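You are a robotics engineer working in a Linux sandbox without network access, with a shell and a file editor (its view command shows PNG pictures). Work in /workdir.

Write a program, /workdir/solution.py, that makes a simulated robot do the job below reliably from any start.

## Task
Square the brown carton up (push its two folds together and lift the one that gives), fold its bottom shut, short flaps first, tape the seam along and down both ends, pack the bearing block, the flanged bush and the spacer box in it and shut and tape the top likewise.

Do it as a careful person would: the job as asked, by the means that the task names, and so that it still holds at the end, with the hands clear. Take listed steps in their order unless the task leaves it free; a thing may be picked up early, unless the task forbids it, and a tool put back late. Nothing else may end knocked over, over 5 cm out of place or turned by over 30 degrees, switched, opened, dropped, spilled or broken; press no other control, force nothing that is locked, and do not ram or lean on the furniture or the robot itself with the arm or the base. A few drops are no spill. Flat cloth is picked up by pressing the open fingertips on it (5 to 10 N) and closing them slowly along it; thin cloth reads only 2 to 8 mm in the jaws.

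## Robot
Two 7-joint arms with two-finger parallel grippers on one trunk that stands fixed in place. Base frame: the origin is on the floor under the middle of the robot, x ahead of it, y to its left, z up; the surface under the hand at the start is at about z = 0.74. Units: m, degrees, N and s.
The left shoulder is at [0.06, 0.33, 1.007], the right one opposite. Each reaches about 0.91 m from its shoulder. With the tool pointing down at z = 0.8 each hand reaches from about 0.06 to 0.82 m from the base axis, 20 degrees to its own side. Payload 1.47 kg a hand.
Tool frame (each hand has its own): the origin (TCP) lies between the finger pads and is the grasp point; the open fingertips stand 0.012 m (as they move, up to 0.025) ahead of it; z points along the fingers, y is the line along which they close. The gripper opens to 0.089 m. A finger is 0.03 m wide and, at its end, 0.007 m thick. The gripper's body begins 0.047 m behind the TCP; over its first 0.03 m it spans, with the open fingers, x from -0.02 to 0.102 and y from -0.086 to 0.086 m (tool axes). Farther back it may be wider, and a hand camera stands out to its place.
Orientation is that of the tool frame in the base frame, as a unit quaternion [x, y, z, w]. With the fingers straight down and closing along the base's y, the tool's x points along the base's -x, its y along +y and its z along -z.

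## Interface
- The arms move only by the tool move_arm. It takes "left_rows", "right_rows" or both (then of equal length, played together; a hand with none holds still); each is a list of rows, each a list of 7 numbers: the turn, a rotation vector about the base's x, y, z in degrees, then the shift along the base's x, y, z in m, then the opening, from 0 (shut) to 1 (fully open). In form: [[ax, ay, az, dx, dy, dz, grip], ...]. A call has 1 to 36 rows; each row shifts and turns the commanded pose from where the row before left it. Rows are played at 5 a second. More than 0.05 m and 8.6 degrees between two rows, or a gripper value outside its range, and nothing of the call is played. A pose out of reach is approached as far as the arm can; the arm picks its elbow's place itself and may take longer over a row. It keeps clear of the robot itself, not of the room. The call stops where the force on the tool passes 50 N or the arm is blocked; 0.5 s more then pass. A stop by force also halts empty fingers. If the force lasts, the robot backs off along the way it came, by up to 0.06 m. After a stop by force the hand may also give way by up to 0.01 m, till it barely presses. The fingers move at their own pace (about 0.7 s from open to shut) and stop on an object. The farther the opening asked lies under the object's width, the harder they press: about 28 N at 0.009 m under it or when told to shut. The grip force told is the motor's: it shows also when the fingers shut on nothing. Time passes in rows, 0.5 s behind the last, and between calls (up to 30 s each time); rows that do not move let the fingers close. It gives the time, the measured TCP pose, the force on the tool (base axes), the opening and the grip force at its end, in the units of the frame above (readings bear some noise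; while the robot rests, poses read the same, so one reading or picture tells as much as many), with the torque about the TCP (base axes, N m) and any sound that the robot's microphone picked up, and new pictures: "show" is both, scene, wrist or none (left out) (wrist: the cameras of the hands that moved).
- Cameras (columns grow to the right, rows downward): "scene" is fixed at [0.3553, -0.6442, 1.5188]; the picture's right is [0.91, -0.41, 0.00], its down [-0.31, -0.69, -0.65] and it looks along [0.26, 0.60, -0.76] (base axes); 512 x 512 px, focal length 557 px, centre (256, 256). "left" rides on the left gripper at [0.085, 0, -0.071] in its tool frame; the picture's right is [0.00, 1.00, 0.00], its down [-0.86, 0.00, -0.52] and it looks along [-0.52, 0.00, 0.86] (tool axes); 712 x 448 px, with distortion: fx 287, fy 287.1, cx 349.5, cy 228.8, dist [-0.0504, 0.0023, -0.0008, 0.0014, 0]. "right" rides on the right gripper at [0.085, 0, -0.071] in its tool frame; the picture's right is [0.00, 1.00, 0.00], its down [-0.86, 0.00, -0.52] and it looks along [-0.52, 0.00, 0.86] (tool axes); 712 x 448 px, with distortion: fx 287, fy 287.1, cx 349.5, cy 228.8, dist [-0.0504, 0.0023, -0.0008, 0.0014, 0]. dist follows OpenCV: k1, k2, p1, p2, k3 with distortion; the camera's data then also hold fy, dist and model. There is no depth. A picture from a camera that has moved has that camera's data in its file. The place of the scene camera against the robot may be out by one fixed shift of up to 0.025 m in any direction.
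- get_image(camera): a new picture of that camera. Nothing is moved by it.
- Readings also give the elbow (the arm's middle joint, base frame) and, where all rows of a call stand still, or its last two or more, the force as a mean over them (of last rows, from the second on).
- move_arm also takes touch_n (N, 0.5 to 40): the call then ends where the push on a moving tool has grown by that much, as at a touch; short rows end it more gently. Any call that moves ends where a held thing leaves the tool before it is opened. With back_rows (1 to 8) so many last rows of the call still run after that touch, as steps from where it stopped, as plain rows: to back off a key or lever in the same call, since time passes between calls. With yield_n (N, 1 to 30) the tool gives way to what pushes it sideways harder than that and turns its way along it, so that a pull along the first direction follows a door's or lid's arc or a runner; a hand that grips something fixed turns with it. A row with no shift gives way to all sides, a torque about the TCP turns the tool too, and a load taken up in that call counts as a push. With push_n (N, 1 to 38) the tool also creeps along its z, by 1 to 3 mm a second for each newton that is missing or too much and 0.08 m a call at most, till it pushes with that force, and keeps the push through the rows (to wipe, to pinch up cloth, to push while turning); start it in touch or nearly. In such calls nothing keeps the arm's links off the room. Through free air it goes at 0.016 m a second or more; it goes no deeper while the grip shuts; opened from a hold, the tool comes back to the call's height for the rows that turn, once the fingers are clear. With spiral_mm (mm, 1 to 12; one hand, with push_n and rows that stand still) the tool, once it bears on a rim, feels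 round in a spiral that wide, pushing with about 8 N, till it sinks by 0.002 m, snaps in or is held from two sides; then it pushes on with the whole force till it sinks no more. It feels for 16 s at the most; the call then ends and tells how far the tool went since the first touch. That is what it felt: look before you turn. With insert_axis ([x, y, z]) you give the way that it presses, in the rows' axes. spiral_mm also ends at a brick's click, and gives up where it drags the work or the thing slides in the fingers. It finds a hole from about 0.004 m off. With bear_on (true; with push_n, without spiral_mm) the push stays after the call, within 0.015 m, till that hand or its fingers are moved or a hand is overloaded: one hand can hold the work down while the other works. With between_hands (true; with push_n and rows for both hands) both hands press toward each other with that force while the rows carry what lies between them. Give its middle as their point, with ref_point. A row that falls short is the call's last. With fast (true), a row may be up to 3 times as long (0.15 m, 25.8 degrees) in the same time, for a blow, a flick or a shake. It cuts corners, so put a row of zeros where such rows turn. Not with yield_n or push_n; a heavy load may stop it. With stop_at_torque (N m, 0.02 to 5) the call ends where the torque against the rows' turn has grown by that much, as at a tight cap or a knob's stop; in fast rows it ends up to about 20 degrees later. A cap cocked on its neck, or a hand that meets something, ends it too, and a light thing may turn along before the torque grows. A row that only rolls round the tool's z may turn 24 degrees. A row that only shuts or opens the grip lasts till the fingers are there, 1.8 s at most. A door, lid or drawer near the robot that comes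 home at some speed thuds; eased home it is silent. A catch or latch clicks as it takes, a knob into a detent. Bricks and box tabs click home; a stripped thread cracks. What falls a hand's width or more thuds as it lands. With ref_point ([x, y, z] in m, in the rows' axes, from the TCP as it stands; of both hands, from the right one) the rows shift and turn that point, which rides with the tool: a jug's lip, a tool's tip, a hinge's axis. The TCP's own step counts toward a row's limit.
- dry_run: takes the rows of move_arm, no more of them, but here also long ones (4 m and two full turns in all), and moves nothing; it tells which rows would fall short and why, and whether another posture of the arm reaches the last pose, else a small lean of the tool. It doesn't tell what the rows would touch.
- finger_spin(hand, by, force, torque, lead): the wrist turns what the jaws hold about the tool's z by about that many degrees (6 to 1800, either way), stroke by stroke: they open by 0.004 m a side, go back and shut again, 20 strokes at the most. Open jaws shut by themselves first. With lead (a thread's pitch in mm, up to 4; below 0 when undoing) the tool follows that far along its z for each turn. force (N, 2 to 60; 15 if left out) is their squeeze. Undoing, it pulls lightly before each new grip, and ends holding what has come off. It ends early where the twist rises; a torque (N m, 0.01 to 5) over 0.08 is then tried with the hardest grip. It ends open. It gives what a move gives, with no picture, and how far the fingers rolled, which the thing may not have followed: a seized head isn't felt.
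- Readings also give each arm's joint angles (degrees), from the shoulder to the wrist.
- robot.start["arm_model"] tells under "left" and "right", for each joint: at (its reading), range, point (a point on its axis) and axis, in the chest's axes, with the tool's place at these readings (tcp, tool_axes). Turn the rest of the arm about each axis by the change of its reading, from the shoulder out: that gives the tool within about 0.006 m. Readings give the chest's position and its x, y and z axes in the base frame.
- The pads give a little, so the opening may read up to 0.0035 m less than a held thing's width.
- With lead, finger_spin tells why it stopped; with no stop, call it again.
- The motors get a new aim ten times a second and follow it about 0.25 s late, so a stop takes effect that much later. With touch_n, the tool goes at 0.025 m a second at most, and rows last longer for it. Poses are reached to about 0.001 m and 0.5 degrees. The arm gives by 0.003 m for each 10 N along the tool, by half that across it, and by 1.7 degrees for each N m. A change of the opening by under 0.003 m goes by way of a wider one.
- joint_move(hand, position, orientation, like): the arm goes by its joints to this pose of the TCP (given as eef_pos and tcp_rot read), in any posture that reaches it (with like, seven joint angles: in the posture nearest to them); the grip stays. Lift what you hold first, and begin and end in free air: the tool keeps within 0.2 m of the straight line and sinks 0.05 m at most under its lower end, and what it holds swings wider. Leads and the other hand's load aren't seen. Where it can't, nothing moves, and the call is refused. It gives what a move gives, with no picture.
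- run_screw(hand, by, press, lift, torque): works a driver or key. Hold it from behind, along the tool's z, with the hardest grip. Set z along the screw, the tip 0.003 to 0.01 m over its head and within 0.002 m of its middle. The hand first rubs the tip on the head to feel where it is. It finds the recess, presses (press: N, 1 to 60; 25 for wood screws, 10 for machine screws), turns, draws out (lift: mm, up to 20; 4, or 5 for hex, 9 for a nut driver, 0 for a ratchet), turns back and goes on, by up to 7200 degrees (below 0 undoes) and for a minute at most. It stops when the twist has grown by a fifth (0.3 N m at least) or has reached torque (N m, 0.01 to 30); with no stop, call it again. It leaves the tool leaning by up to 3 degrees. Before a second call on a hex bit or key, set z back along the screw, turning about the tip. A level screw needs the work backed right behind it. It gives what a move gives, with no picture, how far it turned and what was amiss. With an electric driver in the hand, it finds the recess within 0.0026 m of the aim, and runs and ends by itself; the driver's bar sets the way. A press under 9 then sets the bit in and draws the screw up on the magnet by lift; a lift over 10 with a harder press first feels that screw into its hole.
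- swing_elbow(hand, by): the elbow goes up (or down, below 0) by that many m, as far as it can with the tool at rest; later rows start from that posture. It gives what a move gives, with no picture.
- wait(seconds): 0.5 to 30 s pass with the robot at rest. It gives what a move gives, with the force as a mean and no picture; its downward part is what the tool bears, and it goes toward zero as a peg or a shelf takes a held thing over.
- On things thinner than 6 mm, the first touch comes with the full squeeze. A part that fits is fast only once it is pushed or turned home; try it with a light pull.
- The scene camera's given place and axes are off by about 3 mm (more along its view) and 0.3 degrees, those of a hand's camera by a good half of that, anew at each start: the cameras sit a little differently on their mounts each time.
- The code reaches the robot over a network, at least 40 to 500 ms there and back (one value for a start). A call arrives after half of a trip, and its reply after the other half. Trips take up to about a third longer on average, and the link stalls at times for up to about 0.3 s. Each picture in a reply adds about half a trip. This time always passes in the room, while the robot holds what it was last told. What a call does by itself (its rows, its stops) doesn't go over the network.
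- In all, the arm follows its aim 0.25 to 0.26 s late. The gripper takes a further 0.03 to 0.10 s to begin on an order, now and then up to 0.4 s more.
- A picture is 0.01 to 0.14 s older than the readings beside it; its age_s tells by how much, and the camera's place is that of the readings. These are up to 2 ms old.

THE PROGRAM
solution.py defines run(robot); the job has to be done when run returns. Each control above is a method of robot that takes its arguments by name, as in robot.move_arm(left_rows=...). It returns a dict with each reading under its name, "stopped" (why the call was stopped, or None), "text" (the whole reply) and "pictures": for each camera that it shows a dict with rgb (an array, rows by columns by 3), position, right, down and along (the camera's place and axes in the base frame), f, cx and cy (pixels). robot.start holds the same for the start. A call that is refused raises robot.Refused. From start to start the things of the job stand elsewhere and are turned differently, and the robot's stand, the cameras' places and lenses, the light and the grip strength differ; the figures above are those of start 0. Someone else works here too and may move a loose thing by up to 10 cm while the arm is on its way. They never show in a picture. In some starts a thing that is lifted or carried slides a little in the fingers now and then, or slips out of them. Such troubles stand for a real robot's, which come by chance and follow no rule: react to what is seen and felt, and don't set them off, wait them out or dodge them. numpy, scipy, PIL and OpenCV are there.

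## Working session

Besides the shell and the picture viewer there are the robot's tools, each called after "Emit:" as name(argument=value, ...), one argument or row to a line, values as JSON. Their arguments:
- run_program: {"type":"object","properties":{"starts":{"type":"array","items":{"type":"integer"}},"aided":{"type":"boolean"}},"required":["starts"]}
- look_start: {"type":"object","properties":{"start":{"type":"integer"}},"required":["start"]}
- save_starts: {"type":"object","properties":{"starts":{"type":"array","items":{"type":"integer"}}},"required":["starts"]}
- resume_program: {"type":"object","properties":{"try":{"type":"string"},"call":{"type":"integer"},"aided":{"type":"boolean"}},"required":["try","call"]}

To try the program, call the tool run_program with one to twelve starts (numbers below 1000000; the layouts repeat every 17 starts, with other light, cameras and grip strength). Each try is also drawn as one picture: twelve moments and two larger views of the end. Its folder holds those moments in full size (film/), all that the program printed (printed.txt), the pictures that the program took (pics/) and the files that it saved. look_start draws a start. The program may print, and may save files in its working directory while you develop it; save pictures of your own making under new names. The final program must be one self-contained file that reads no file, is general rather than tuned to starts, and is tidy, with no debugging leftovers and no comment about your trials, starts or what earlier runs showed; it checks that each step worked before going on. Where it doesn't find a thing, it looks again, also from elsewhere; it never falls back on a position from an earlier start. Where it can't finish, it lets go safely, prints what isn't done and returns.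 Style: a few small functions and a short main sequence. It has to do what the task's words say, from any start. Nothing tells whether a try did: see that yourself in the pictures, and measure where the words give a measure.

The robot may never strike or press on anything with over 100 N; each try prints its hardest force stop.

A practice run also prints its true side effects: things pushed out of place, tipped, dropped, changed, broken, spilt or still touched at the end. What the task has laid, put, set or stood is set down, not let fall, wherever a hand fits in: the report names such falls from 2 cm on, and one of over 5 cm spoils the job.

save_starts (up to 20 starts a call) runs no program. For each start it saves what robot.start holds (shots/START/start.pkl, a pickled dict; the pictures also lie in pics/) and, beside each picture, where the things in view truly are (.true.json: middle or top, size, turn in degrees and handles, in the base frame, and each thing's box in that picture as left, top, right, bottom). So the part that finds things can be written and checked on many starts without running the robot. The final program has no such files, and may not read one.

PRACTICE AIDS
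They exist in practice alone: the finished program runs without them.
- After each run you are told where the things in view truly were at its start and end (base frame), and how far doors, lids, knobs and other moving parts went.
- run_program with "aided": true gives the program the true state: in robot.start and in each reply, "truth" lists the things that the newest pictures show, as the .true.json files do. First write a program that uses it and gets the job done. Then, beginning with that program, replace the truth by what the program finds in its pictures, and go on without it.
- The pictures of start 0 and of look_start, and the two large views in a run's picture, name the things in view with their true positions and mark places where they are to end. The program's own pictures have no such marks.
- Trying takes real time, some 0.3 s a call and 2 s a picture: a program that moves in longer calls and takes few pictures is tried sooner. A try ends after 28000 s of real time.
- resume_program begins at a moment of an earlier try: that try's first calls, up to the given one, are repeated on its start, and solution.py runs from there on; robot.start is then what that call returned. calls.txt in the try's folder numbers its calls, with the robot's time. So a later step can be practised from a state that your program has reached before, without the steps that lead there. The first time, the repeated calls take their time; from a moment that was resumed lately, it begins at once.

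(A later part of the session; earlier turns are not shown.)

```bash
cd /workdir; ls; ls dev; cat dev/lib.py
```

```text
__pycache__
dev
pics
runs
shots
solution.py
start0
v
e1.py
e10.py
e11.py
e12.py
e12a.py
e12b.py
e12c.py
e12d.py
e12e.py
e12f.py
e2.py
e3.py
e4.py
e5.py
e6.py
e7.py
e8.py
e9.py
kin.py
lib.py
mk.sh
mont.py
p.sh
plan.py
util.py
import json
import numpy as np
import cv2
from scipy.spatial.transform import Rotation as Rot

HANDS = ("left", "right")
UP = np.array([0.0, 0.0, 1.0])
np.set_printoptions(precision=4, suppress=True, linewidth=200)


def unit(v):
    v = np.asarray(v, float)
    return v / np.linalg.norm(v)


def turn(axis, degrees):
    return Rot.from_rotvec(unit(axis) * np.radians(degrees)).as_matrix()


def pose(p, R=np.eye(3)):
    T = np.eye(4)
    T[:3, :3], T[:3, 3] = R, p
    return T


def aim(z, x):
    z = unit(z)
    y = unit(np.cross(z, x))
    return np.column_stack([np.cross(y, z), y, z])


def down(yaw=0.0):
    return turn(UP, yaw) @ aim([0, 0, -1], [-1, 0, 0])


def step(A, B):
    return np.r_[np.degrees(Rot.from_matrix(B[:3, :3] @ A[:3, :3].T).as_rotvec()), B[:3, 3] - A[:3, 3]]


def between(A, B, s):
    d = step(A, B) * s
    return pose(A[:3, 3] + d[3:], Rot.from_rotvec(np.radians(d[:3])).as_matrix() @ A[:3, :3])


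def wrist(T):
    """lean of the tool (rotation vector) and its roll from the neutral wrist"""
    axis = np.cross(-UP, T[:3, 2])
    lean = axis * np.arccos(np.clip(-T[2, 2], -1, 1)) / max(np.linalg.norm(axis), 1e-9)
    x = Rot.from_rotvec(-lean).apply(T[:3, 0].copy())
    return np.r_[lean, np.degrees(np.arctan2(x[1], x[0])), T[:3, 3]]


def blend(A, B, s):
    w = wrist(A) * (1 - s) + wrist(B) * s
    return pose(w[4:], Rot.from_rotvec(w[:3]).as_matrix() @ down(180 + w[3]))


def rows_needed(A, B, speed, spin):
    d = wrist(B) - wrist(A)
    return int(max(1, np.ceil(np.linalg.norm(d[4:]) / (speed * 0.2) - 1e-6), np.ceil(max(np.linalg.norm(step(blend(A, B, s), blend(A, B, s + 0.05))[:3]) for s in (0, 0.475, 0.95)) * 20 / (spin * 0.2) - 1e-6)))


class Arms:
    def __init__(self, robot):
        self.robot = robot
        self.last = robot.start
        self.cmd = {h: self.at(h) for h in HANDS}
        self.grip = {h: float(np.clip(self.last[h + "_width"] / 0.089, 0, 1)) if self.last[h + "_finger_force"] < 3 else 0.0 for h in HANDS}
        self.truth = {}
        self.careful = False
        self.note(self.last)

    def note(self, r):
        if "left_eef_pos" in r:
            self.last = r
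        t = r.get("truth")
        if t:
            for x in (t["things"] if isinstance(t, dict) else t):
                self.truth[x["name"]] = dict(x, t=self.last["time"])
        return r

    def at(self, h):
        return pose(self.last[h + "_eef_pos"], Rot.from_quat(self.last[h + "_tcp_rot"]).as_matrix())

    def force(self, h):
        return np.array(self.last[h + "_force"])

    def play(self, tracks, **kw):
        """tracks: hand -> list of (pose, grip), one per row"""
        n = max(len(t) for t in tracks.values())
        for i in range(0, n, 36):
            args = {}
            for h, t in tracks.items():
                rows = []
                for k in range(i, min(i + 36, n)):
                    T, g = t[min(k, len(t) - 1)]
                    rows.append([float(v) for v in step(self.cmd[h], T)] + [float(g)])
                    self.cmd[h], self.grip[h] = T, g
                args[h + "_rows"] = rows
            k2 = dict(kw)
            if i + 36 < n:
                k2.pop("show", None)
            r = self.note(self.robot.move_arm(**args, **k2))
            tail = [l for l in r["text"].split("chest axes")[1].split("\n")[1:] if l and not l.startswith("stopped") and "pics/" not in l]
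            if tail:
                print("   TEXT:", " / ".join(tail)[:260])
            if r["stopped"] or "push_n" in kw or "yield_n" in kw or "short" in " ".join(tail):
                for h in HANDS:
                    self.cmd[h] = self.at(h)
            if r["stopped"] and "left the tool" in r["stopped"] and not self.careful:
                k = i + int(r["stopped"].split("row ")[1].split()[0]) - 1
                print("   (left the tool, going on)")
                return self.play({h: self.track(h, [t[min(k, len(t) - 1)][0]], grip=t[min(k, len(t) - 1)][1]) + t[k + 1:] for h, t in tracks.items()}, **kw)
            if r["stopped"]:
                print("   STOP:", r["stopped"][:130]) if "as was asked" not in r["stopped"] else None
                break
        return r

    def track(self, h, ways, speed=0.2, spin=40.0, grip=None):
        out, A = [], self.cmd[h]
        g = self.grip[h] if grip is None else grip
        for B in ways:
            n = rows_needed(A, B, speed, spin)
            out += [(blend(A, B, (k + 1) / n), g) for k in range(n)]
            A = B
        return out

    def go(self, h, *ways, speed=0.2, spin=40.0, grip=None, **kw):
        return self.play({h: self.track(h, ways, speed, spin, grip)}, **kw)

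    def both(self, L, R, speed=0.2, spin=40.0, gl=None, gr=None, **kw):
        return self.play({"left": self.track("left", L, speed, spin, gl), "right": self.track("right", R, speed, spin, gr)}, **kw)

    def jaws(self, h, g, **kw):
        return self.play({h: [(self.cmd[h], g)]}, **kw)

    def moved(self, h, d):
        return pose(self.cmd[h][:3, 3] + d, self.cmd[h][:3, :3])

    def look(self, cam):
        return self.note(self.robot.get_image(camera=cam))["pictures"][cam]

    def say(self, tag="", hands=HANDS):
        r = self.last
        s = f"{tag} t={r['time']:.1f}"
        for h in hands:
            e = step(self.cmd[h], self.at(h))
            s += f" | {h[0]} p={np.array(r[h+'_eef_pos'])} e={np.round(e[3:]*1000,1)} ea={np.linalg.norm(e[:3]):.1f} F={r[h+'_force']} w={r[h+'_width']}"
        print(s)


FL = ["left bottom flap", "right bottom flap", "front bottom flap", "back bottom flap", "left top flap", "right top flap", "front top flap", "back top flap"]


def state(A, tag="", cam="scene"):
    if cam:
        A.look(cam)
    t = max(x["t"] or 0 for x in A.truth.values())
    def g(n):
        x = A.truth.get("brown carton " + n)
        return "?" if x is None or (x["t"] or 0) < t - 0.3 else f"{x['now']:.1f}"
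    c = A.truth.get("brown carton")
    cs = f"{c['centre']} yaw {c['yaw']} tilt {c['tilt']}" if c and (c["t"] or 0) >= t - 0.3 else "?"
    print(f"## {tag} t={t:.0f} walls L/R/B {g('left wall')} {g('right wall')} {g('back wall')} | bot LRFB", *[g(n) for n in FL[:4]], "| top", *[g(n) for n in FL[4:]], "|", cs, "| F", A.last["left_force"], A.last["right_force"])


CAM = pose([0.085, 0, -0.071], aim([-0.5168, 0, 0.8561], [0, 1, 0]))


def cam_pose(p, target, up=(1, 0, 0)):
    """tool pose that puts the hand camera at p, looking at target, with the picture's top towards up"""
    z = unit(np.subtract(target, p))
    return pose(p, aim(z, np.cross(z, up))) @ np.linalg.inv(CAM)


def project(pic, P):
    Q = (np.asarray(P, float) - pic["position"]) @ np.array([pic["right"], pic["down"], pic["along"]]).T
    x, y = Q[..., 0] / Q[..., 2], Q[..., 1] / Q[..., 2]
    if pic.get("dist") is not None:
        k1, k2, p1, p2, k3 = pic["dist"]
        r = x * x + y * y
        s = 1 + r * (k1 + r * (k2 + r * k3))
        x, y = x * s + 2 * p1 * x * y + p2 * (r + 2 * x * x), y * s + p1 * (r + 2 * y * y) + 2 * p2 * x * y
    return np.stack([pic["f"] * x + pic["cx"], pic.get("fy", pic["f"]) * y + pic["cy"]], -1)


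def rays(pic, uv):
    K = np.array([[pic["f"], 0, pic["cx"]], [0, pic.get("fy", pic["f"]), pic["cy"]], [0, 0, 1.0]])
    xy = cv2.undistortPoints(np.asarray(uv, float).reshape(-1, 1, 2), K, np.asarray(pic.get("dist", np.zeros(5)), float))[:, 0]
    return np.c_[xy, np.ones(len(xy))] @ np.array([pic["right"], pic["down"], pic["along"]])


def on_level(pic, uv, z):
    d = rays(pic, uv)
    return pic["position"] + d * ((z - pic["position"][2]) / d[:, 2:])


def jmove(A, h, T, like=None):
    kw = {} if like is None else {"like": [float(v) for v in like]}
    r = A.note(A.robot.joint_move(hand=h, position=[float(v) for v in T[:3, 3]], orientation=[float(v) for v in Rot.from_matrix(T[:3, :3]).as_quat()], **kw))
    A.cmd[h] = T
    if r["stopped"]:
        print("   JSTOP", r["stopped"]); A.cmd[h] = A.at(h)
    return r


sd = lambda a: np.sin(np.radians(a))
cd = lambda a: np.cos(np.radians(a))
inv = np.linalg.inv


def gun_true(A):
    g = A.truth["red tape gun"]
    return pose(g["centre"], turn(UP, g["yaw"])) @ pose([0.140, -0.0485, 0])


def hold_gun(g=30, front=1):
    return pose([-0.195, 0.0315, 0.004], aim([sd(g), 0, -cd(g)], [1 if front else -1, 0, 0]))


def gun_pose(p, t, al):
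    t = unit(t)
    return pose(p, aim(np.cross(UP, t), -UP * cd(al) - t * sd(al)))


def lifted(T, dz):
    return pose([0, 0, dz]) @ T


def feel(A, h, tag=""):
    T = A.cmd[h]
    r = A.go(h, T, T, T)
    e = step(T, A.at(h))
    print(tag, f"t={r['time']:.0f}", "F", r.get(h + "_mean force"), "T", r[h + "_torque"], "w", r[h + "_width"], r[h + "_finger_force"], "e", np.round(e[:3], 1), np.round(e[3:] * 1000, 1), [l for l in r["text"].split("\n") if "sound" in l or "hear" in l])
    return r


def tip_ahead(g):
    return float(np.interp(g, [0, 0.2, 0.5, 0.65, 0.8, 1], [0.0245, 0.0252, 0.0237, 0.0216, 0.0185, 0.0126]))


def place(p, R, point):
    return pose(np.asarray(p, float) - R @ point, R)


def inward(side, tilt):
    """tool leaning outward by tilt, camera toward the middle; side +1 left, -1 right"""
    return aim([0, -side * sd(tilt), -cd(tilt)], [0, -side * cd(tilt), sd(tilt)])


SIDE = {"left": 1, "right": -1}
X, Y = np.array([1.0, 0, 0]), np.array([0, 1.0, 0])


def touch(p, n, R, g):
    """fingertips, centred on p, just touching the plane through p with outward normal n"""
    n = np.asarray(n, float)
    out = 0.015 * abs(n @ R[:, 0]) + (0.0445 * g + 0.0043) * abs(n @ R[:, 1])
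    return place(np.asarray(p, float) + n * out, R, [0, 0, tip_ahead(g)])


def on_flap(a, R, r=0.058, g=0.0, off=0.0, x=0.0, edge=-1):
    """in the hinge frame: z along the unfolded flap, y outward"""
    n = np.array([0, cd(a), sd(a)])
    return place(np.array([x, -r * sd(a), r * cd(a)]) + n * (0.0035 + off), R, [edge * 0.015, 0, tip_ahead(g)])


def box_true(A):
    """walls' box from the truth: origin in its middle; x toward top, y toward left wall, z toward back wall"""
    t = max(x["t"] or 0 for x in A.truth.values())
    loc = {"brown carton": [0, 0, -0.07675], "brown carton back wall": [0, 0, 0.07675], "brown carton left wall": [0, 0.10175, 0], "brown carton right wall": [0, -0.10175, 0]}
    P, Q = [], []
    for n, x in A.truth.items():
        if (x["t"] or 0) < t - 0.5:
            continue
        if n in loc:
            P.append(loc[n]); Q.append(x["centre"])
        elif n.endswith("flap"):
            w, e = n.split()[2:4]
            s = 1 if e == "top" else -1
            P.append({"left": [s * .047, .1, 0], "right": [s * .047, -.1, 0], "front": [s * .0505, 0, -.075], "back": [s * .0505, 0, .075]}[w]); Q.append(x["pivot"])
    P, Q = np.array(P), np.array(Q)
    R = Rot.align_vectors(Q - Q.mean(0), P - P.mean(0))[0].as_matrix()
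    return pose(Q.mean(0) - R @ P.mean(0), R)


def joints(A):
    print("   J", np.round(A.last["left_joint angles"]).astype(int).tolist(), np.round(A.last["right_joint angles"]).astype(int).tolist())


def clamp(side, roll, gap, g=0.6):
    return pose([0, 0, 0], turn(Y, roll)) @ place([0, side * gap, 0], inward(side, 55), [0.015, 0, tip_ahead(g)])


def pair(A, f, ss, g=None, **kw):
    """both hands in step; f(side, s) gives the pose"""
    tr = {h: [] for h in HANDS}
    at = dict(A.cmd)
    speed, spin = kw.pop("speed", 0.15), kw.pop("spin", 35)
    for s in ss:
        to = {h: f(SIDE[h], s) for h in HANDS}
        n = max(rows_needed(at[h], to[h], speed, spin) for h in HANDS)
        for h in HANDS:
            tr[h] += [(blend(at[h], to[h], (k + 1) / n), A.grip[h] if g is None else g) for k in range(n)]
        at = to
    return A.play(tr, **kw)


def hinge(B, yaw):
    """flap's hinge frame (y outward, z up); yaw 0, 180 short flaps; 90, -90 long flaps"""
    return B @ pose([0, 0, 0], turn(UP, yaw)) @ pose([0, 0.1, 0.047] if yaw % 180 == 0 else [0, 0.075, 0.0505])


def outward(tilt):
    """leaning toward +y, the camera on that side"""
    return aim([0, -sd(tilt), -cd(tilt)], Y)


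def folding(a, tilt=25, dz=None, x=0.0):
    R = outward(tilt)
    d, n = np.array([0, -sd(a), cd(a)]), np.array([0, cd(a), sd(a)])
    p = 0.0035 * n + 0.075 * d - 0.015 * (-R[:, 0] if a < 90 - tilt else d) + [x, 0, np.interp(a, [30, 60], [-0.004, 0]) if dz is None else dz]
    return place(p, R, [0.015, 0, 0.0245])


def upright_true(A):
    T = box_true(A)
    y = T[:3, 1] * (1 if T[:3, 1] @ [-1, 1, 0] > 0 else -1)
    return pose(T[:3, 3], aim(UP, np.cross(y, UP)))
```

```bash
cd /workdir/dev; for f in e6.py e7.py e9.py e10.py e11.py; do echo "#### $f"; cat $f; done
```

```text
#### e6.py

def run(robot):
    A = Arms(robot)
    c = A.truth["brown carton"]
    C = pose([c["centre"][0], c["centre"][1], 0.74], turn(UP, c["yaw"] + 90))
    # drag to the work place
    W = pose([0.56, -0.01, 0.74])
    jmove(A, "left", W @ pose([0, 0.2, 0.2], inward(1, 10)))
    jmove(A, "right", C @ pose([0, -0.075, 0.15], down(180)))
    print(A.last["left_joint angles"], A.last["right_joint angles"])
    A.go("right", C @ pose([0, -0.075, 0.03], down(180)))
    A.go("right", C @ pose([0, -0.075, 0.021], down(180)), speed=0.02); feel(A, "right")
    A.go("right", W @ pose([0, -0.085, 0.021], down(180)), speed=0.05); feel(A, "right")
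    A.go("right", W @ pose([0, -0.075, 0.1], down(180))); state(A, "dragged", "right")
    b = A.truth["bearing block"]
    B = pose(np.add(b["centre"], [0, 0, 0.015]), down(b["yaw"] + 180))
    A.go("left", lifted(B, 0.06), B, grip=0.7); A.jaws("left", 0); A.go("left", lifted(B, 0.01), pose([0.5, 0.36, B[2, 3] + 0.01], B[:3, :3]), pose([0.5, 0.36, B[2, 3]], B[:3, :3]))
    A.jaws("left", 0.7); A.go("left", A.moved("left", [0, 0, 0.08]))
    g = 0.6
    E = np.array([0.015, 0, tip_ahead(g)])
    L = lambda y, z, f: W @ place([0, y, z], inward(1, f), E)
    R = lambda y, z, f: W @ place([0, y, z], inward(-1, f), E)
    A.both([L(0.1, 0.05, 6)], [R(-0.275, 0.05, 16)], gl=g, gr=g)
    A.both([L(0.1, 0.008, 6)], [R(-0.275, 0.013, 16)]); A.say()
    A.both([L(0.1, 0.002, 6)], [R(-0.275, 0.008, 16)], speed=0.02); A.say()
    A.go("right", R(-0.245, 0.008, 16), speed=0.03); A.say(); state(A, "touch", "left")
    for y, z in ((-0.24, 0.014), (-0.235, 0.018), (-0.23, 0.02), (-0.225, 0.02), (-0.22, 0.02), (-0.21, 0.02)):
        A.go("right", R(y, z, 16), speed=0.02); A.say(); state(A, f"push {y}", "left")
        if A.truth["brown carton left wall"]["now"] > 4:
            break
    def at(th):
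        f = np.interp(th, [20, 50, 110], [6, 18, 66])
        h = 0.03 * sd(f) + np.interp(th, [20, 40, 110], [-0.001, 0.001, 0.004])
        y = 0.1 + (0.0035 * np.tan(np.radians(th / 2)) - max(0, h - 0.007) / np.tan(np.radians(th)))
        r = 0.148
        return L(y, h, f), R(-0.1 - r * cd(th) + 0.002, 0.0035 + r * sd(th), np.interp(th, [10, 90], [16, 0]))
    def sweep(a, b):
        P = [at(t) for t in np.linspace(a, b, int(abs(b - a) / 3) + 2)]
        A.play({"left": [(p[0], g) for p in P], "right": [(p[1], g) for p in P]})
    A.go("right", at(15)[1], speed=0.05); state(A, "15", "right")
    for a, b in ((15, 45), (45, 75), (75, 90), (90, 107), (107, 90)):
        sweep(a, b); state(A, f"sweep {b}", "right"); print(A.last["left_joint angles"], A.last["right_joint angles"])
    A.both([A.moved("left", [0, 0.03, 0.02])], [A.moved("right", [0, -0.03, 0.02])], speed=0.03); state(A, "released")
#### e7.py

def run(robot):
    A = Arms(robot)
    A.grip = dict(left=0.6, right=0.6)
    A.go("right", A.moved("right", [0, -0.006, -0.003])); feel(A, "right")
    A.go("left", A.moved("left", [0, 0.05, 0.05]), grip=0); state(A, "held", "left")
    f = A.truth["brown carton left bottom flap"]; print(f)
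    P = np.array(f["pivot"])
    E = np.array([0, 0, 0.0245])
    def at(a, r=0.055, off=0.0):
        yaw = np.interp(a, [0, 90, 170], [-20, 0, 35])
        R = turn(UP, yaw) @ aim([1, 0, -0.1], [0, 1, 0])
        n = np.array([-sd(a), cd(a), 0])
        p = P + r * np.array([-cd(a), -sd(a), 0]) + n * (0.002 + off + 0.015 * abs(n @ R[:, 0]))
        return place(p, R, E)
    A.go("left", pose([-0.05, 0.05, 0.05]) @ at(0, off=0.02), at(0, off=0.02)); A.say(); print(A.last["left_joint angles"])
    lo = 0
    for top in (40, 90, 90, 120, 140, 160, 172):
        r = A.go("left", *[at(a) for a in np.arange(lo, top + 0.1, 4)], at(top), touch_n=6); feel(A, "left"); state(A, f"at {top}", "left")
        if r["stopped"]:
            top = A.truth["brown carton left bottom flap"]["now"]
        lo = top * 0.3
        A.go("left", *[at(a) for a in np.arange(top, lo, -4)]); state(A, f"back", "left")
        if r["stopped"]:
            break
    A.go("left", A.moved("left", [-0.08, 0, 0.02])); A.look("left")
    A.go("right", A.moved("right", [0, -0.015, 0.012]), speed=0.01); state(A, "released", "left"); A.look("scene")
#### e9.py

def run(robot):
    A = Arms(robot)
    A.grip = dict(left=0.0, right=0.6)
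    L = pose([0.594, -0.003, 0.8185], turn(UP, -12)) @ pose([0, -0.004, 0])
    A.go("left", A.moved("left", [0, 0.2, 0.03]), A.moved("left", [0.03, 0.3, 0.2]))
    A.go("right", A.moved("right", [0, -0.08, 0.0]))
    jmove(A, "left", pose([0.5, 0.32, 1.0], inward(1, 20)), like=[20, 10, -10, 110, 13, 58, -85]); joints(A); state(A, "jm", "left")
    pair(A, lambda s, d: lifted(L @ clamp(s, -45, d), 0.03), [0.17], g=0.6); joints(A); state(A, "near", "left")
    pair(A, lambda s, d: L @ clamp(s, -45, d), [0.12], g=0.6); A.say()
    pair(A, lambda s, d: L @ clamp(s, -45, d), [0.099], speed=0.03); A.say(); state(A, "clamped", "left")
    B = pose([0.56, -0.02, 0.74 + 0.1255])
    M0, M1 = lifted(L, 0.03), lifted(B, 0.02)
    pair(A, lambda s, d: M0 @ clamp(s, -45, 0.099), [0], speed=0.05); A.say()
    pair(A, lambda s, t: lifted(between(M0, M1, t), 0.035 * np.sin(np.pi * t)) @ clamp(s, -45 + 90 * t, 0.099), np.linspace(0, 1, 19)); A.say(); joints(A); state(A, "turned", "left"); A.look("scene"); print(box_true(A))
    pair(A, lambda s, d: B @ clamp(s, 45, 0.099), [0], speed=0.03); A.say()
    pair(A, lambda s, d: B @ clamp(s, 45, d), [0.11], speed=0.02)
    pair(A, lambda s, d: B @ clamp(s, 45, d), [0.18]); state(A, "stood", "left"); A.look("right"); print(box_true(A))
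#### e10.py

def run(robot):
    A = Arms(robot)
    A.grip = dict(left=0.6, right=0.6)
    B = pose([0.5605, -0.0205, 0.8655], turn(UP, 1))
    H = hinge(B, 180)
    A.both([pose([0.5, 0.25, 1.05], down(180))], [lifted(A.cmd["right"], 0.1), H @ folding(0, dz=0.03)], gl=1, gr=0); joints(A)
    A.go("right", H @ folding(0, dz=0.005)); A.go("right", H @ folding(0), speed=0.03); feel(A, "right")
    lo = 0
    for a in (10, 30, 60, 88, 95, 102, 110, 120):
        r = A.go("right", *[H @ folding(b) for b in np.linspace(lo, a, 2 + (a - lo) // 5)]); state(A, f"at {a}", "right")
        lo = a
        if a > 80 and np.linalg.norm(A.force("right")) > 8:
            break
    A.go("right", *[H @ folding(b, dz=0) for b in np.arange(lo, 40, -5)], H @ folding(30, dz=0.04)); state(A, "back", "right")
    B = upright_true(A); print(B)
    G = pose([-0.0768, 0, 0.0505 + 0.065], down(90))
    A.go("right", lifted(B @ G, 0.06), grip=0.4); joints(A)
    A.go("right", B @ G, speed=0.1); A.jaws("right", 0); A.say()
    B1 = pose([0.55, -0.06, 0.8655], turn(UP, 70))
    A.go("right", *[between(B, B1, s) @ G for s in np.linspace(0, 1, 15)]); A.say(); joints(A)
    A.jaws("right", 0.3); A.go("right", lifted(B1 @ G, 0.08)); state(A, "turned", "right"); A.look("left"); print(upright_true(A))
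#### e11.py

def run(robot):
    A = Arms(robot)
    A.grip = dict(left=1, right=0)
    B = pose([0.5565, -0.021, 0.8655], turn(UP, 0))
    H = hinge(B, 0)
    A.go("right", pose([0.45, -0.25, 1.08], down(180)))
    A.go("left", H @ folding(30, dz=0.05), grip=0); joints(A)
    tl = lambda a: np.interp(a, [60, 120], [25, 10])
    A.go("left", *[H @ folding(b, tl(b), dz=0) for b in list(range(40, 126, 5)) + list(range(120, 45, -10))], H @ folding(40, dz=0.06)); state(A, "left short", "left")
    B = upright_true(A); print(B)
    G = pose([-0.0768, 0, 0.0505 + 0.065], down(90))
    A.both([pose([0.5, 0.25, 1.08], down(180))], [lifted(B @ G, 0.08)], gr=0.4, gl=1); joints(A)
    A.go("right", B @ G, speed=0.1); A.jaws("right", 0); A.say()
    B1 = pose([0.55, -0.06, 0.8655], turn(UP, 70))
    A.go("right", *[between(B, B1, s) @ G for s in np.linspace(0, 1, 15)]); A.say(); joints(A)
    A.jaws("right", 0.3); A.go("right", lifted(B1 @ G, 0.06)); state(A, "turned", "right")
    B = upright_true(A); print(B); B[2, 3] = 0.8655
    H = hinge(B, 90)
    tl = lambda a: np.interp(a, [0, 50, 90], [30, 50, 25])
    A.go("right", H @ folding(0, tl(0), dz=0.02), grip=0)
    hold = lambda dz: B @ place([0.025, 0, 0.0505 + dz], down(180), [0, 0, tip_ahead(1)])
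    A.go("left", hold(0.11), hold(0.05)); A.go("left", hold(-0.002), speed=0.06); A.say(); joints(A); state(A, "held", "left")
    A.go("right", H @ folding(0, tl(0)), speed=0.05)
    A.go("right", *[H @ folding(b, tl(b)) for b in range(0, 51, 5)]); A.say(); state(A, "50", "right"); joints(A)
    A.go("left", hold(0.11), B @ pose([0.1, 0, 0]) @ inv(B) @ hold(0.12))
    A.go("right", *[H @ folding(b, tl(b)) for b in range(50, 96, 5)]); state(A, "95", "right")
    A.go("right", *[H @ folding(b, 25, dz=0) for b in range(90, 30, -10)], H @ pose([0, 0.1, 0]) @ folding(0, dz=0.05)); state(A, "first", "right")
    H = hinge(B, -90)
    A.go("left", H @ folding(0, dz=0.02), grip=0); A.go("left", H @ folding(0), speed=0.05); A.say()
    A.go("left", *[H @ folding(b) for b in range(0, 96, 5)]); state(A, "95", "left"); joints(A)
    A.go("left", *[H @ folding(b, 25, dz=0) for b in range(90, 30, -10)], H @ folding(0, dz=0.05)); state(A, "second", "left")
    print(upright_true(A)); A.look("right")
```

```bash
cd /workdir/dev; for f in e12.py e12a.py e12b.py e12e.py e12f.py mk.sh p.sh mont.py util.py kin.py plan.py; do echo "#### $f"; cat $f; done
```

```text
#### e12.py
B = pose([0.553, -0.0599, 0.8655], turn(UP, 69.8))


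def roller(y, z, al):
    return B @ gun_pose([0, y, z], Y, al) @ hold_gun()


def hold1(dz):
    return B @ place([0, 0.08, 0.054 + dz], outward(30), [0.015, 0, tip_ahead(1)])


def hold2(dz):
    return B @ place([0.072, -0.02, 0.054 + dz], turn(UP, -90) @ outward(35), [0.015, 0, tip_ahead(0.8)])


def rolling(s, al, N):
    """roller on the carton; s along the tape's way, 0 in the middle of the seam"""
    a, k = abs(s), np.sign(s)
    f = np.clip((a - 0.1) / 0.02, 0, 1) * 90
    n = np.array([0, k * sd(f), cd(f)])
    p = np.array([0, k * min(a, 0.1), 0.0505 - max(0, a - 0.12)]) + n * 0.0155
    F = N * n - (1.0 if N > 0 else 0) * np.cross(n, X)
    r = p - (gun_pose(p, Y, al) @ hold_gun())[:3, 3]
    give = 0.0005 * F + 0.035 * np.cross(np.cross(r, F), r)
    return B @ gun_pose(p - give, Y, al) @ hold_gun()


def gf(A, tag):
    r = A.go("right", *[A.cmd["right"]] * 3)
    F = B[:3, :3].T @ np.array(r["right_mean force"]) + [0, 0, 4.1]
    print(tag, F.round(1), r["right_width"], "L", r["left_mean force"] if "left_mean force" in r else r["left_force"])
#### e12a.py

def run(robot):
    A = Arms(robot)
    A.grip = dict(left=0, right=0)
    A.look("right")
    G = gun_true(A) @ hold_gun()
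    A.both([hold1(0.12)], [lifted(G, 0.2), lifted(G, 0.06)], gl=1, gr=0.5); joints(A)
    A.go("right", G, speed=0.1); A.jaws("right", 0); A.say()
    A.go("right", lifted(G, 0.3)); feel(A, "right")
    A.go("left", hold1(0.06)); A.go("left", hold1(-0.006), speed=0.06); feel(A, "left"); state(A, "shut", "left")
    A.go("right", roller(-0.14, 0.1, 0)); feel(A, "right"); joints(A)
    A.go("right", roller(-0.13, 0.005, 0)); feel(A, "right"); joints(A); state(A, "ready", "left"); A.look("scene")
    for y in (-0.116, -0.112, -0.108):
        A.go("right", roller(y, 0.005, 0), speed=0.03); feel(A, "right", f"y {y}")
    for z in (0.02, 0.035, 0.047):
        A.go("right", roller(y, z, 0), speed=0.03); feel(A, "right", f"z {z}")
    for y, z in ((-0.106, 0.056), (-0.098, 0.061), (-0.085, 0.062), (-0.05, 0.062), (0, 0.062)):
        A.go("right", roller(y, z, 0), speed=0.03); feel(A, "right", f"yz {y} {z}")
    state(A, "mid", "left"); A.look("scene")
#### e12b.py

def run(robot):
    A = Arms(robot)
    A.grip = dict(left=1, right=0)
    A.go("left", hold1(0.004), grip=0.5); A.go("left", hold1(-0.008), speed=0.03); feel(A, "left"); state(A, "shut", "left")
    A.go("right", roller(-0.109, 0.0, 0), speed=0.03); feel(A, "right")
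    for y, z in ((-0.109, 0.047), (-0.106, 0.056), (-0.098, 0.063), (-0.085, 0.063), (-0.05, 0.062), (0.0, 0.062)):
        A.go("right", roller(y, z, 0), speed=0.03); feel(A, "right", f"yz {y} {z}")
    state(A, "mid", "left")
    A.go("left", hold1(0.03), speed=0.03); state(A, "let go", "left"); feel(A, "right")
    c = B @ [0.2, 0.03, 0.2, 1]
    A.go("left", B @ pose([0.1, 0.05, 0.03]) @ inv(B) @ hold1(0.03), cam_pose(c[:3], (B @ [0, -0.02, 0.07, 1])[:3], UP), grip=1); joints(A); state(A, "look", "left")
#### e12e.py

def run(robot):
    A = Arms(robot)
    A.grip = dict(left=0.5, right=0)
    A.cmd["left"] = pose([-0.001, 0, -0.0105]) @ hold1(-0.008); A.cmd["right"] = roller(0, 0.062, 0)
    A.go("left", hold1(0.03), speed=0.03); A.say()
    A.go("left", hold1(0.03), B @ pose([0.1, 0, 0.03]) @ inv(B) @ hold1(0), B @ pose([0.03, 0, 0.03]) @ inv(B) @ hold2(0), hold2(0.01), grip=0.8); A.go("left", hold2(-0.008), speed=0.03); feel(A, "left"); state(A, "held", "left")
    al = lambda s: np.interp(s, [0, 0.1], [0, 52])
    N = lambda s: np.interp(s, [0, 0.1], [8, 4.5])
    lo = 0
    for s in (0.04, 0.08, 0.1, 0.107, 0.114, 0.12, 0.14, 0.175):
        A.go("right", *[rolling(t, al(t), N(t)) for t in np.linspace(lo, s, 6)], speed=0.04); gf(A, f"s {s}"); lo = s
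    joints(A); A.look("scene")
    for a in (47, 43, 39, 35, 31):
        r = A.go("right", rolling(s, a, 4.5), speed=0.04); gf(A, f"al {a}")
        if "snap" in r["text"]:
            break
    A.go("right", roller(0.135, -0.005, a), speed=0.03); gf(A, "off")
    A.go("right", roller(0.15, 0.1, a), speed=0.05); gf(A, "up")
    A.go("left", hold2(0.05))
    c = B @ [0.15, 0.25, 0.12, 1]
    A.go("left", cam_pose(c[:3], (B @ [0, 0.08, 0.0, 1])[:3], UP), grip=1); joints(A); state(A, "look", "left")
#### e12f.py

def run(robot):
    A = Arms(robot)
    A.grip = dict(left=0.8, right=0)
    A.cmd["left"] = hold2(-0.008); A.cmd["right"] = rolling(0.12, 52, 4.5)
    A.go("left", hold2(-0.012), speed=0.03)
    A.go("right", rolling(0.145, 52, 4.5), speed=0.04); gf(A, "0.145")
    for N in (5, 5.5, 6, 6.5, 7, 7.5, 8):
        r = A.go("right", rolling(0.145, 52, N)); gf(A, f"N {N}")
    for s in np.arange(0.15, 0.206, 0.005):
        r = A.go("right", rolling(s, 52, N)); print(f"{s:.3f}", (B[:3, :3].T @ A.force("right")).round(1))
    for a in (49, 47, 45, 43, 39):
        r = A.go("right", rolling(s, a, 5), speed=0.04); print("al", a)
        if "snap" in r["text"]:
            break
    A.go("right", roller(0.135, -0.03, a), roller(0.15, 0.1, a), speed=0.05)
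    A.go("right", pose([0.05, -0.25, 0]) @ roller(0.1, 0.1, 0))
    A.go("left", hold2(0.05))
    for c, t in (([0.15, 0.2, 0.12, 1], [0, 0.08, 0.0, 1]), ([0.12, -0.2, 0.15, 1], [0, -0.14, 0.0, 1])):
        T = cam_pose((B @ c)[:3], (B @ t)[:3], UP)
        A.go("left", T, T, T, T, grip=1); A.say(); A.look("left")
#### mk.sh
#!/bin/bash
cd /workdir/dev && cat lib.py "$@" > ../solution.py && python3 -m py_compile ../solution.py && date
#### p.sh
#!/bin/bash
# p.sh [n]: head of the newest run's printed output
d=$(ls -d /workdir/runs/* | tail -1); echo $d; head -c -${1:-1500} $d/printed.txt | cut -c1-260; echo; tail -1 $d/calls.txt
#### mont.py
#!/usr/bin/env python3
"""mont.py cols width files... -> v/a.png"""
import sys,os
from PIL import Image, ImageDraw
nc=int(sys.argv[1]); w=int(sys.argv[2]); fs=sys.argv[3:]
ims=[]
for f in fs:
    crop=None
    if '@' in f: f,c=f.split('@'); crop=tuple(int(x) for x in c.split(','))
    im=Image.open(f).convert('RGB')
    if crop: im=im.crop(crop)
    ims.append((im,f))
h=int(w*min(im.height/im.width for im,_ in ims))
nr=(len(ims)+nc-1)//nc
M=Image.new('RGB',(w*nc,h*nr))
for k,(im,f) in enumerate(ims):
    s=min(w/im.width,h/im.height)
    im=im.resize((int(im.width*s),int(im.height*s)),Image.LANCZOS)
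    d=ImageDraw.Draw(im); p=f.split('/'); d.text((3,3),(p[-3][4:]+' ' if len(p)>2 else '')+p[-1][:-4],fill=(0,255,255))
    M.paste(im,((k%nc)*w,(k//nc)*h))
M.save('/workdir/v/a.png')
#### util.py
from lib import *
from PIL import Image
def load(f):
    p=json.load(open(f[:-4]+'.json')); p={k:(np.array(v) if isinstance(v,list) else v) for k,v in p.items()}
    p['rgb']=np.array(Image.open(f).convert('RGB')); return p
def rectify(pic,F,xr,yr,res):
    """picture of the plane z=0 of frame F; x to the right, y up"""
    X,Y=np.meshgrid(np.arange(xr[0],xr[1],res),np.arange(yr[1],yr[0],-res))
    P=np.stack([X,Y,0*X],-1)@F[:3,:3].T+F[:3,3]
    uv=project(pic,P).astype(np.float32)
    return cv2.remap(pic['rgb'],uv[...,0],uv[...,1],cv2.INTER_CUBIC)
def grid(im,xr,yr,res,stp=0.01):
    im=im.copy()
    for x in np.arange(np.ceil(xr[0]/stp-1e-6),xr[1]/stp)*stp:
        for y in np.arange(np.ceil(yr[0]/stp-1e-6),yr[1]/stp)*stp:
            cv2.circle(im,(int(round((x-xr[0])/res)),int(round((yr[1]-y)/res))),1,(0,255,255),-1)
            cv2.putText(im,f'{y*1000:.0f}',(0,int((yr[1]-y)/res)+3),0,0.3,(0,255,0))
        cv2.putText(im,f'{x*1000:.0f}',(int((x-xr[0])/res)-8,10),0,0.3,(0,255,0))
    return im
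def save(im,f='/workdir/v/a.png'): Image.fromarray(im).save(f)
#### kin.py
import numpy as np, pickle
from scipy.spatial.transform import Rotation as Rot
from lib import *
def rodr(a,t):
    K=np.array([[0,-a[2],a[1]],[a[2],0,-a[0]],[-a[1],a[0],0]])
    return np.eye(3)+np.sin(t)*K+(1-np.cos(t))*K@K
class Kin:
    def __init__(s,m,chest=(0,0,1.007)):
        s.q0=np.radians(m['at']); s.lim=np.radians(m['range']); s.P=np.array(m['point'])+chest; s.A=np.array([unit(a) for a in m['axis']])
        s.T=pose(np.array(m['tcp'])+chest,np.array(m['tool_axes']).T)
    def fk(s,q):
        R=np.eye(3);t=np.zeros(3);P=[];A=[]
        for i in range(7):
            p=R@s.P[i]+t;a=R@s.A[i];P.append(p);A.append(a)
            Q=rodr(a,q[i]-s.q0[i]);R=Q@R;t=Q@(t-p)+p
        return pose(t,R)@s.T,np.array(P),np.array(A)
S=pickle.load(open('/workdir/shots/0/start.pkl','rb'))
K={h:Kin(S['arm_model'][h]) for h in HANDS}

def ik(h,T,q,iters=60,centre=0.0):
    k=K[h]; q=np.array(q,float); mid=k.lim.mean(1); half=(k.lim[:,1]-k.lim[:,0])/2
    for i in range(iters):
        F,P,A=k.fk(q); d=step(F,T); e=np.r_[np.radians(d[:3])*0.3,d[3:]]
        J=np.r_[A.T*0.3,np.cross(A,F[:3,3]-P).T]
        Jp=J.T@np.linalg.inv(J@J.T+1e-4*np.eye(6))
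        dq=Jp@e
        if centre and i<iters-8: dq+=(np.eye(7)-Jp@J)@(-centre*((q-mid)/half)**5)
        m=np.abs(dq).max()
        if m>0.4: dq*=0.4/m
        q=np.clip(q+dq,k.lim[:,0],k.lim[:,1])
        if not centre and np.linalg.norm(e)<1e-5: break
    return q,np.linalg.norm(e)
def sols(h,T,n=30,seed=0):
    rng=np.random.default_rng(seed); k=K[h]; out=[]
    for _ in range(n):
        q,e=ik(h,T,rng.uniform(k.lim[:,0],k.lim[:,1])*0.7,80,0.3)
        if e<1e-3 and not any(np.abs(q-o).max()<0.5 for o in out): out.append(q)
    return out
def margin(h,q): return np.degrees(np.minimum(q-K[h].lim[:,0],K[h].lim[:,1]-q)).min()
def show(h,T,tag='',n=30,top=3):
    ss=sorted(sols(h,T,n),key=lambda q:-margin(h,q))
    print(tag,h,len(ss))
    for q in ss[:top]:
        F,P,A=K[h].fk(q); print('   ',np.round(np.degrees(q)).astype(int).tolist(),'m',round(margin(h,q)),'elbow',P[3].round(2),'wrist',P[5].round(2))
#### plan.py
import sys,glob; sys.path.insert(0,'/workdir/dev')
from util import *
def truth(n):
    T={}
    for f in glob.glob(f'/workdir/shots/{n}/pics/*.true.json'):
        for x in json.load(open(f))['things']: T[x['name']]=x
    return T
if __name__=='__main__':
    ims=[]
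    for n in range(17):
        T=truth(n); p=load(f'/workdir/shots/{n}/pics/000_right.png')
        F=pose([0,0,0.74],turn(UP,-90)); r=0.003
        im=rectify(p,F,(-0.5,0.8),(0.2,1.0),r).copy()
        s=f'{n:2d}'
        for k,c in (('brown carton',(0,255,0)),('red tape gun',(255,0,255)),('leaflet',(0,255,255)),('bearing block',(0,0,255)),('flanged bush',(255,255,0)),('spacer box',(255,255,255))):
            x=T.get(k)
            if not x: s+=' | ?'; continue
            s+=f" | {x['centre'][0]:.2f} {x['centre'][1]:5.2f} {x['yaw']:4.0f}"
            P=np.array([[1,1,0],[1,-1,0],[-1,-1,0],[-1,1,0]])*np.array(x['size'])/2@turn(UP,x['yaw']).T+x['centre']
            cv2.polylines(im,[np.int32(np.c_[(0.5-P[:,1])/r,(1-P[:,0])/r])],True,c,1)
        cv2.putText(im,str(n),(3,15),0,0.6,(0,255,255),2); cv2.drawMarker(im,(int(.5/r),int(.47/r)),(255,0,0),0,10)
        ims.append(im); print(s)
    ims+=[ims[0]*0]*3
    save(np.vstack([np.hstack(ims[i:i+4]) for i in range(0,20,4)]))
```

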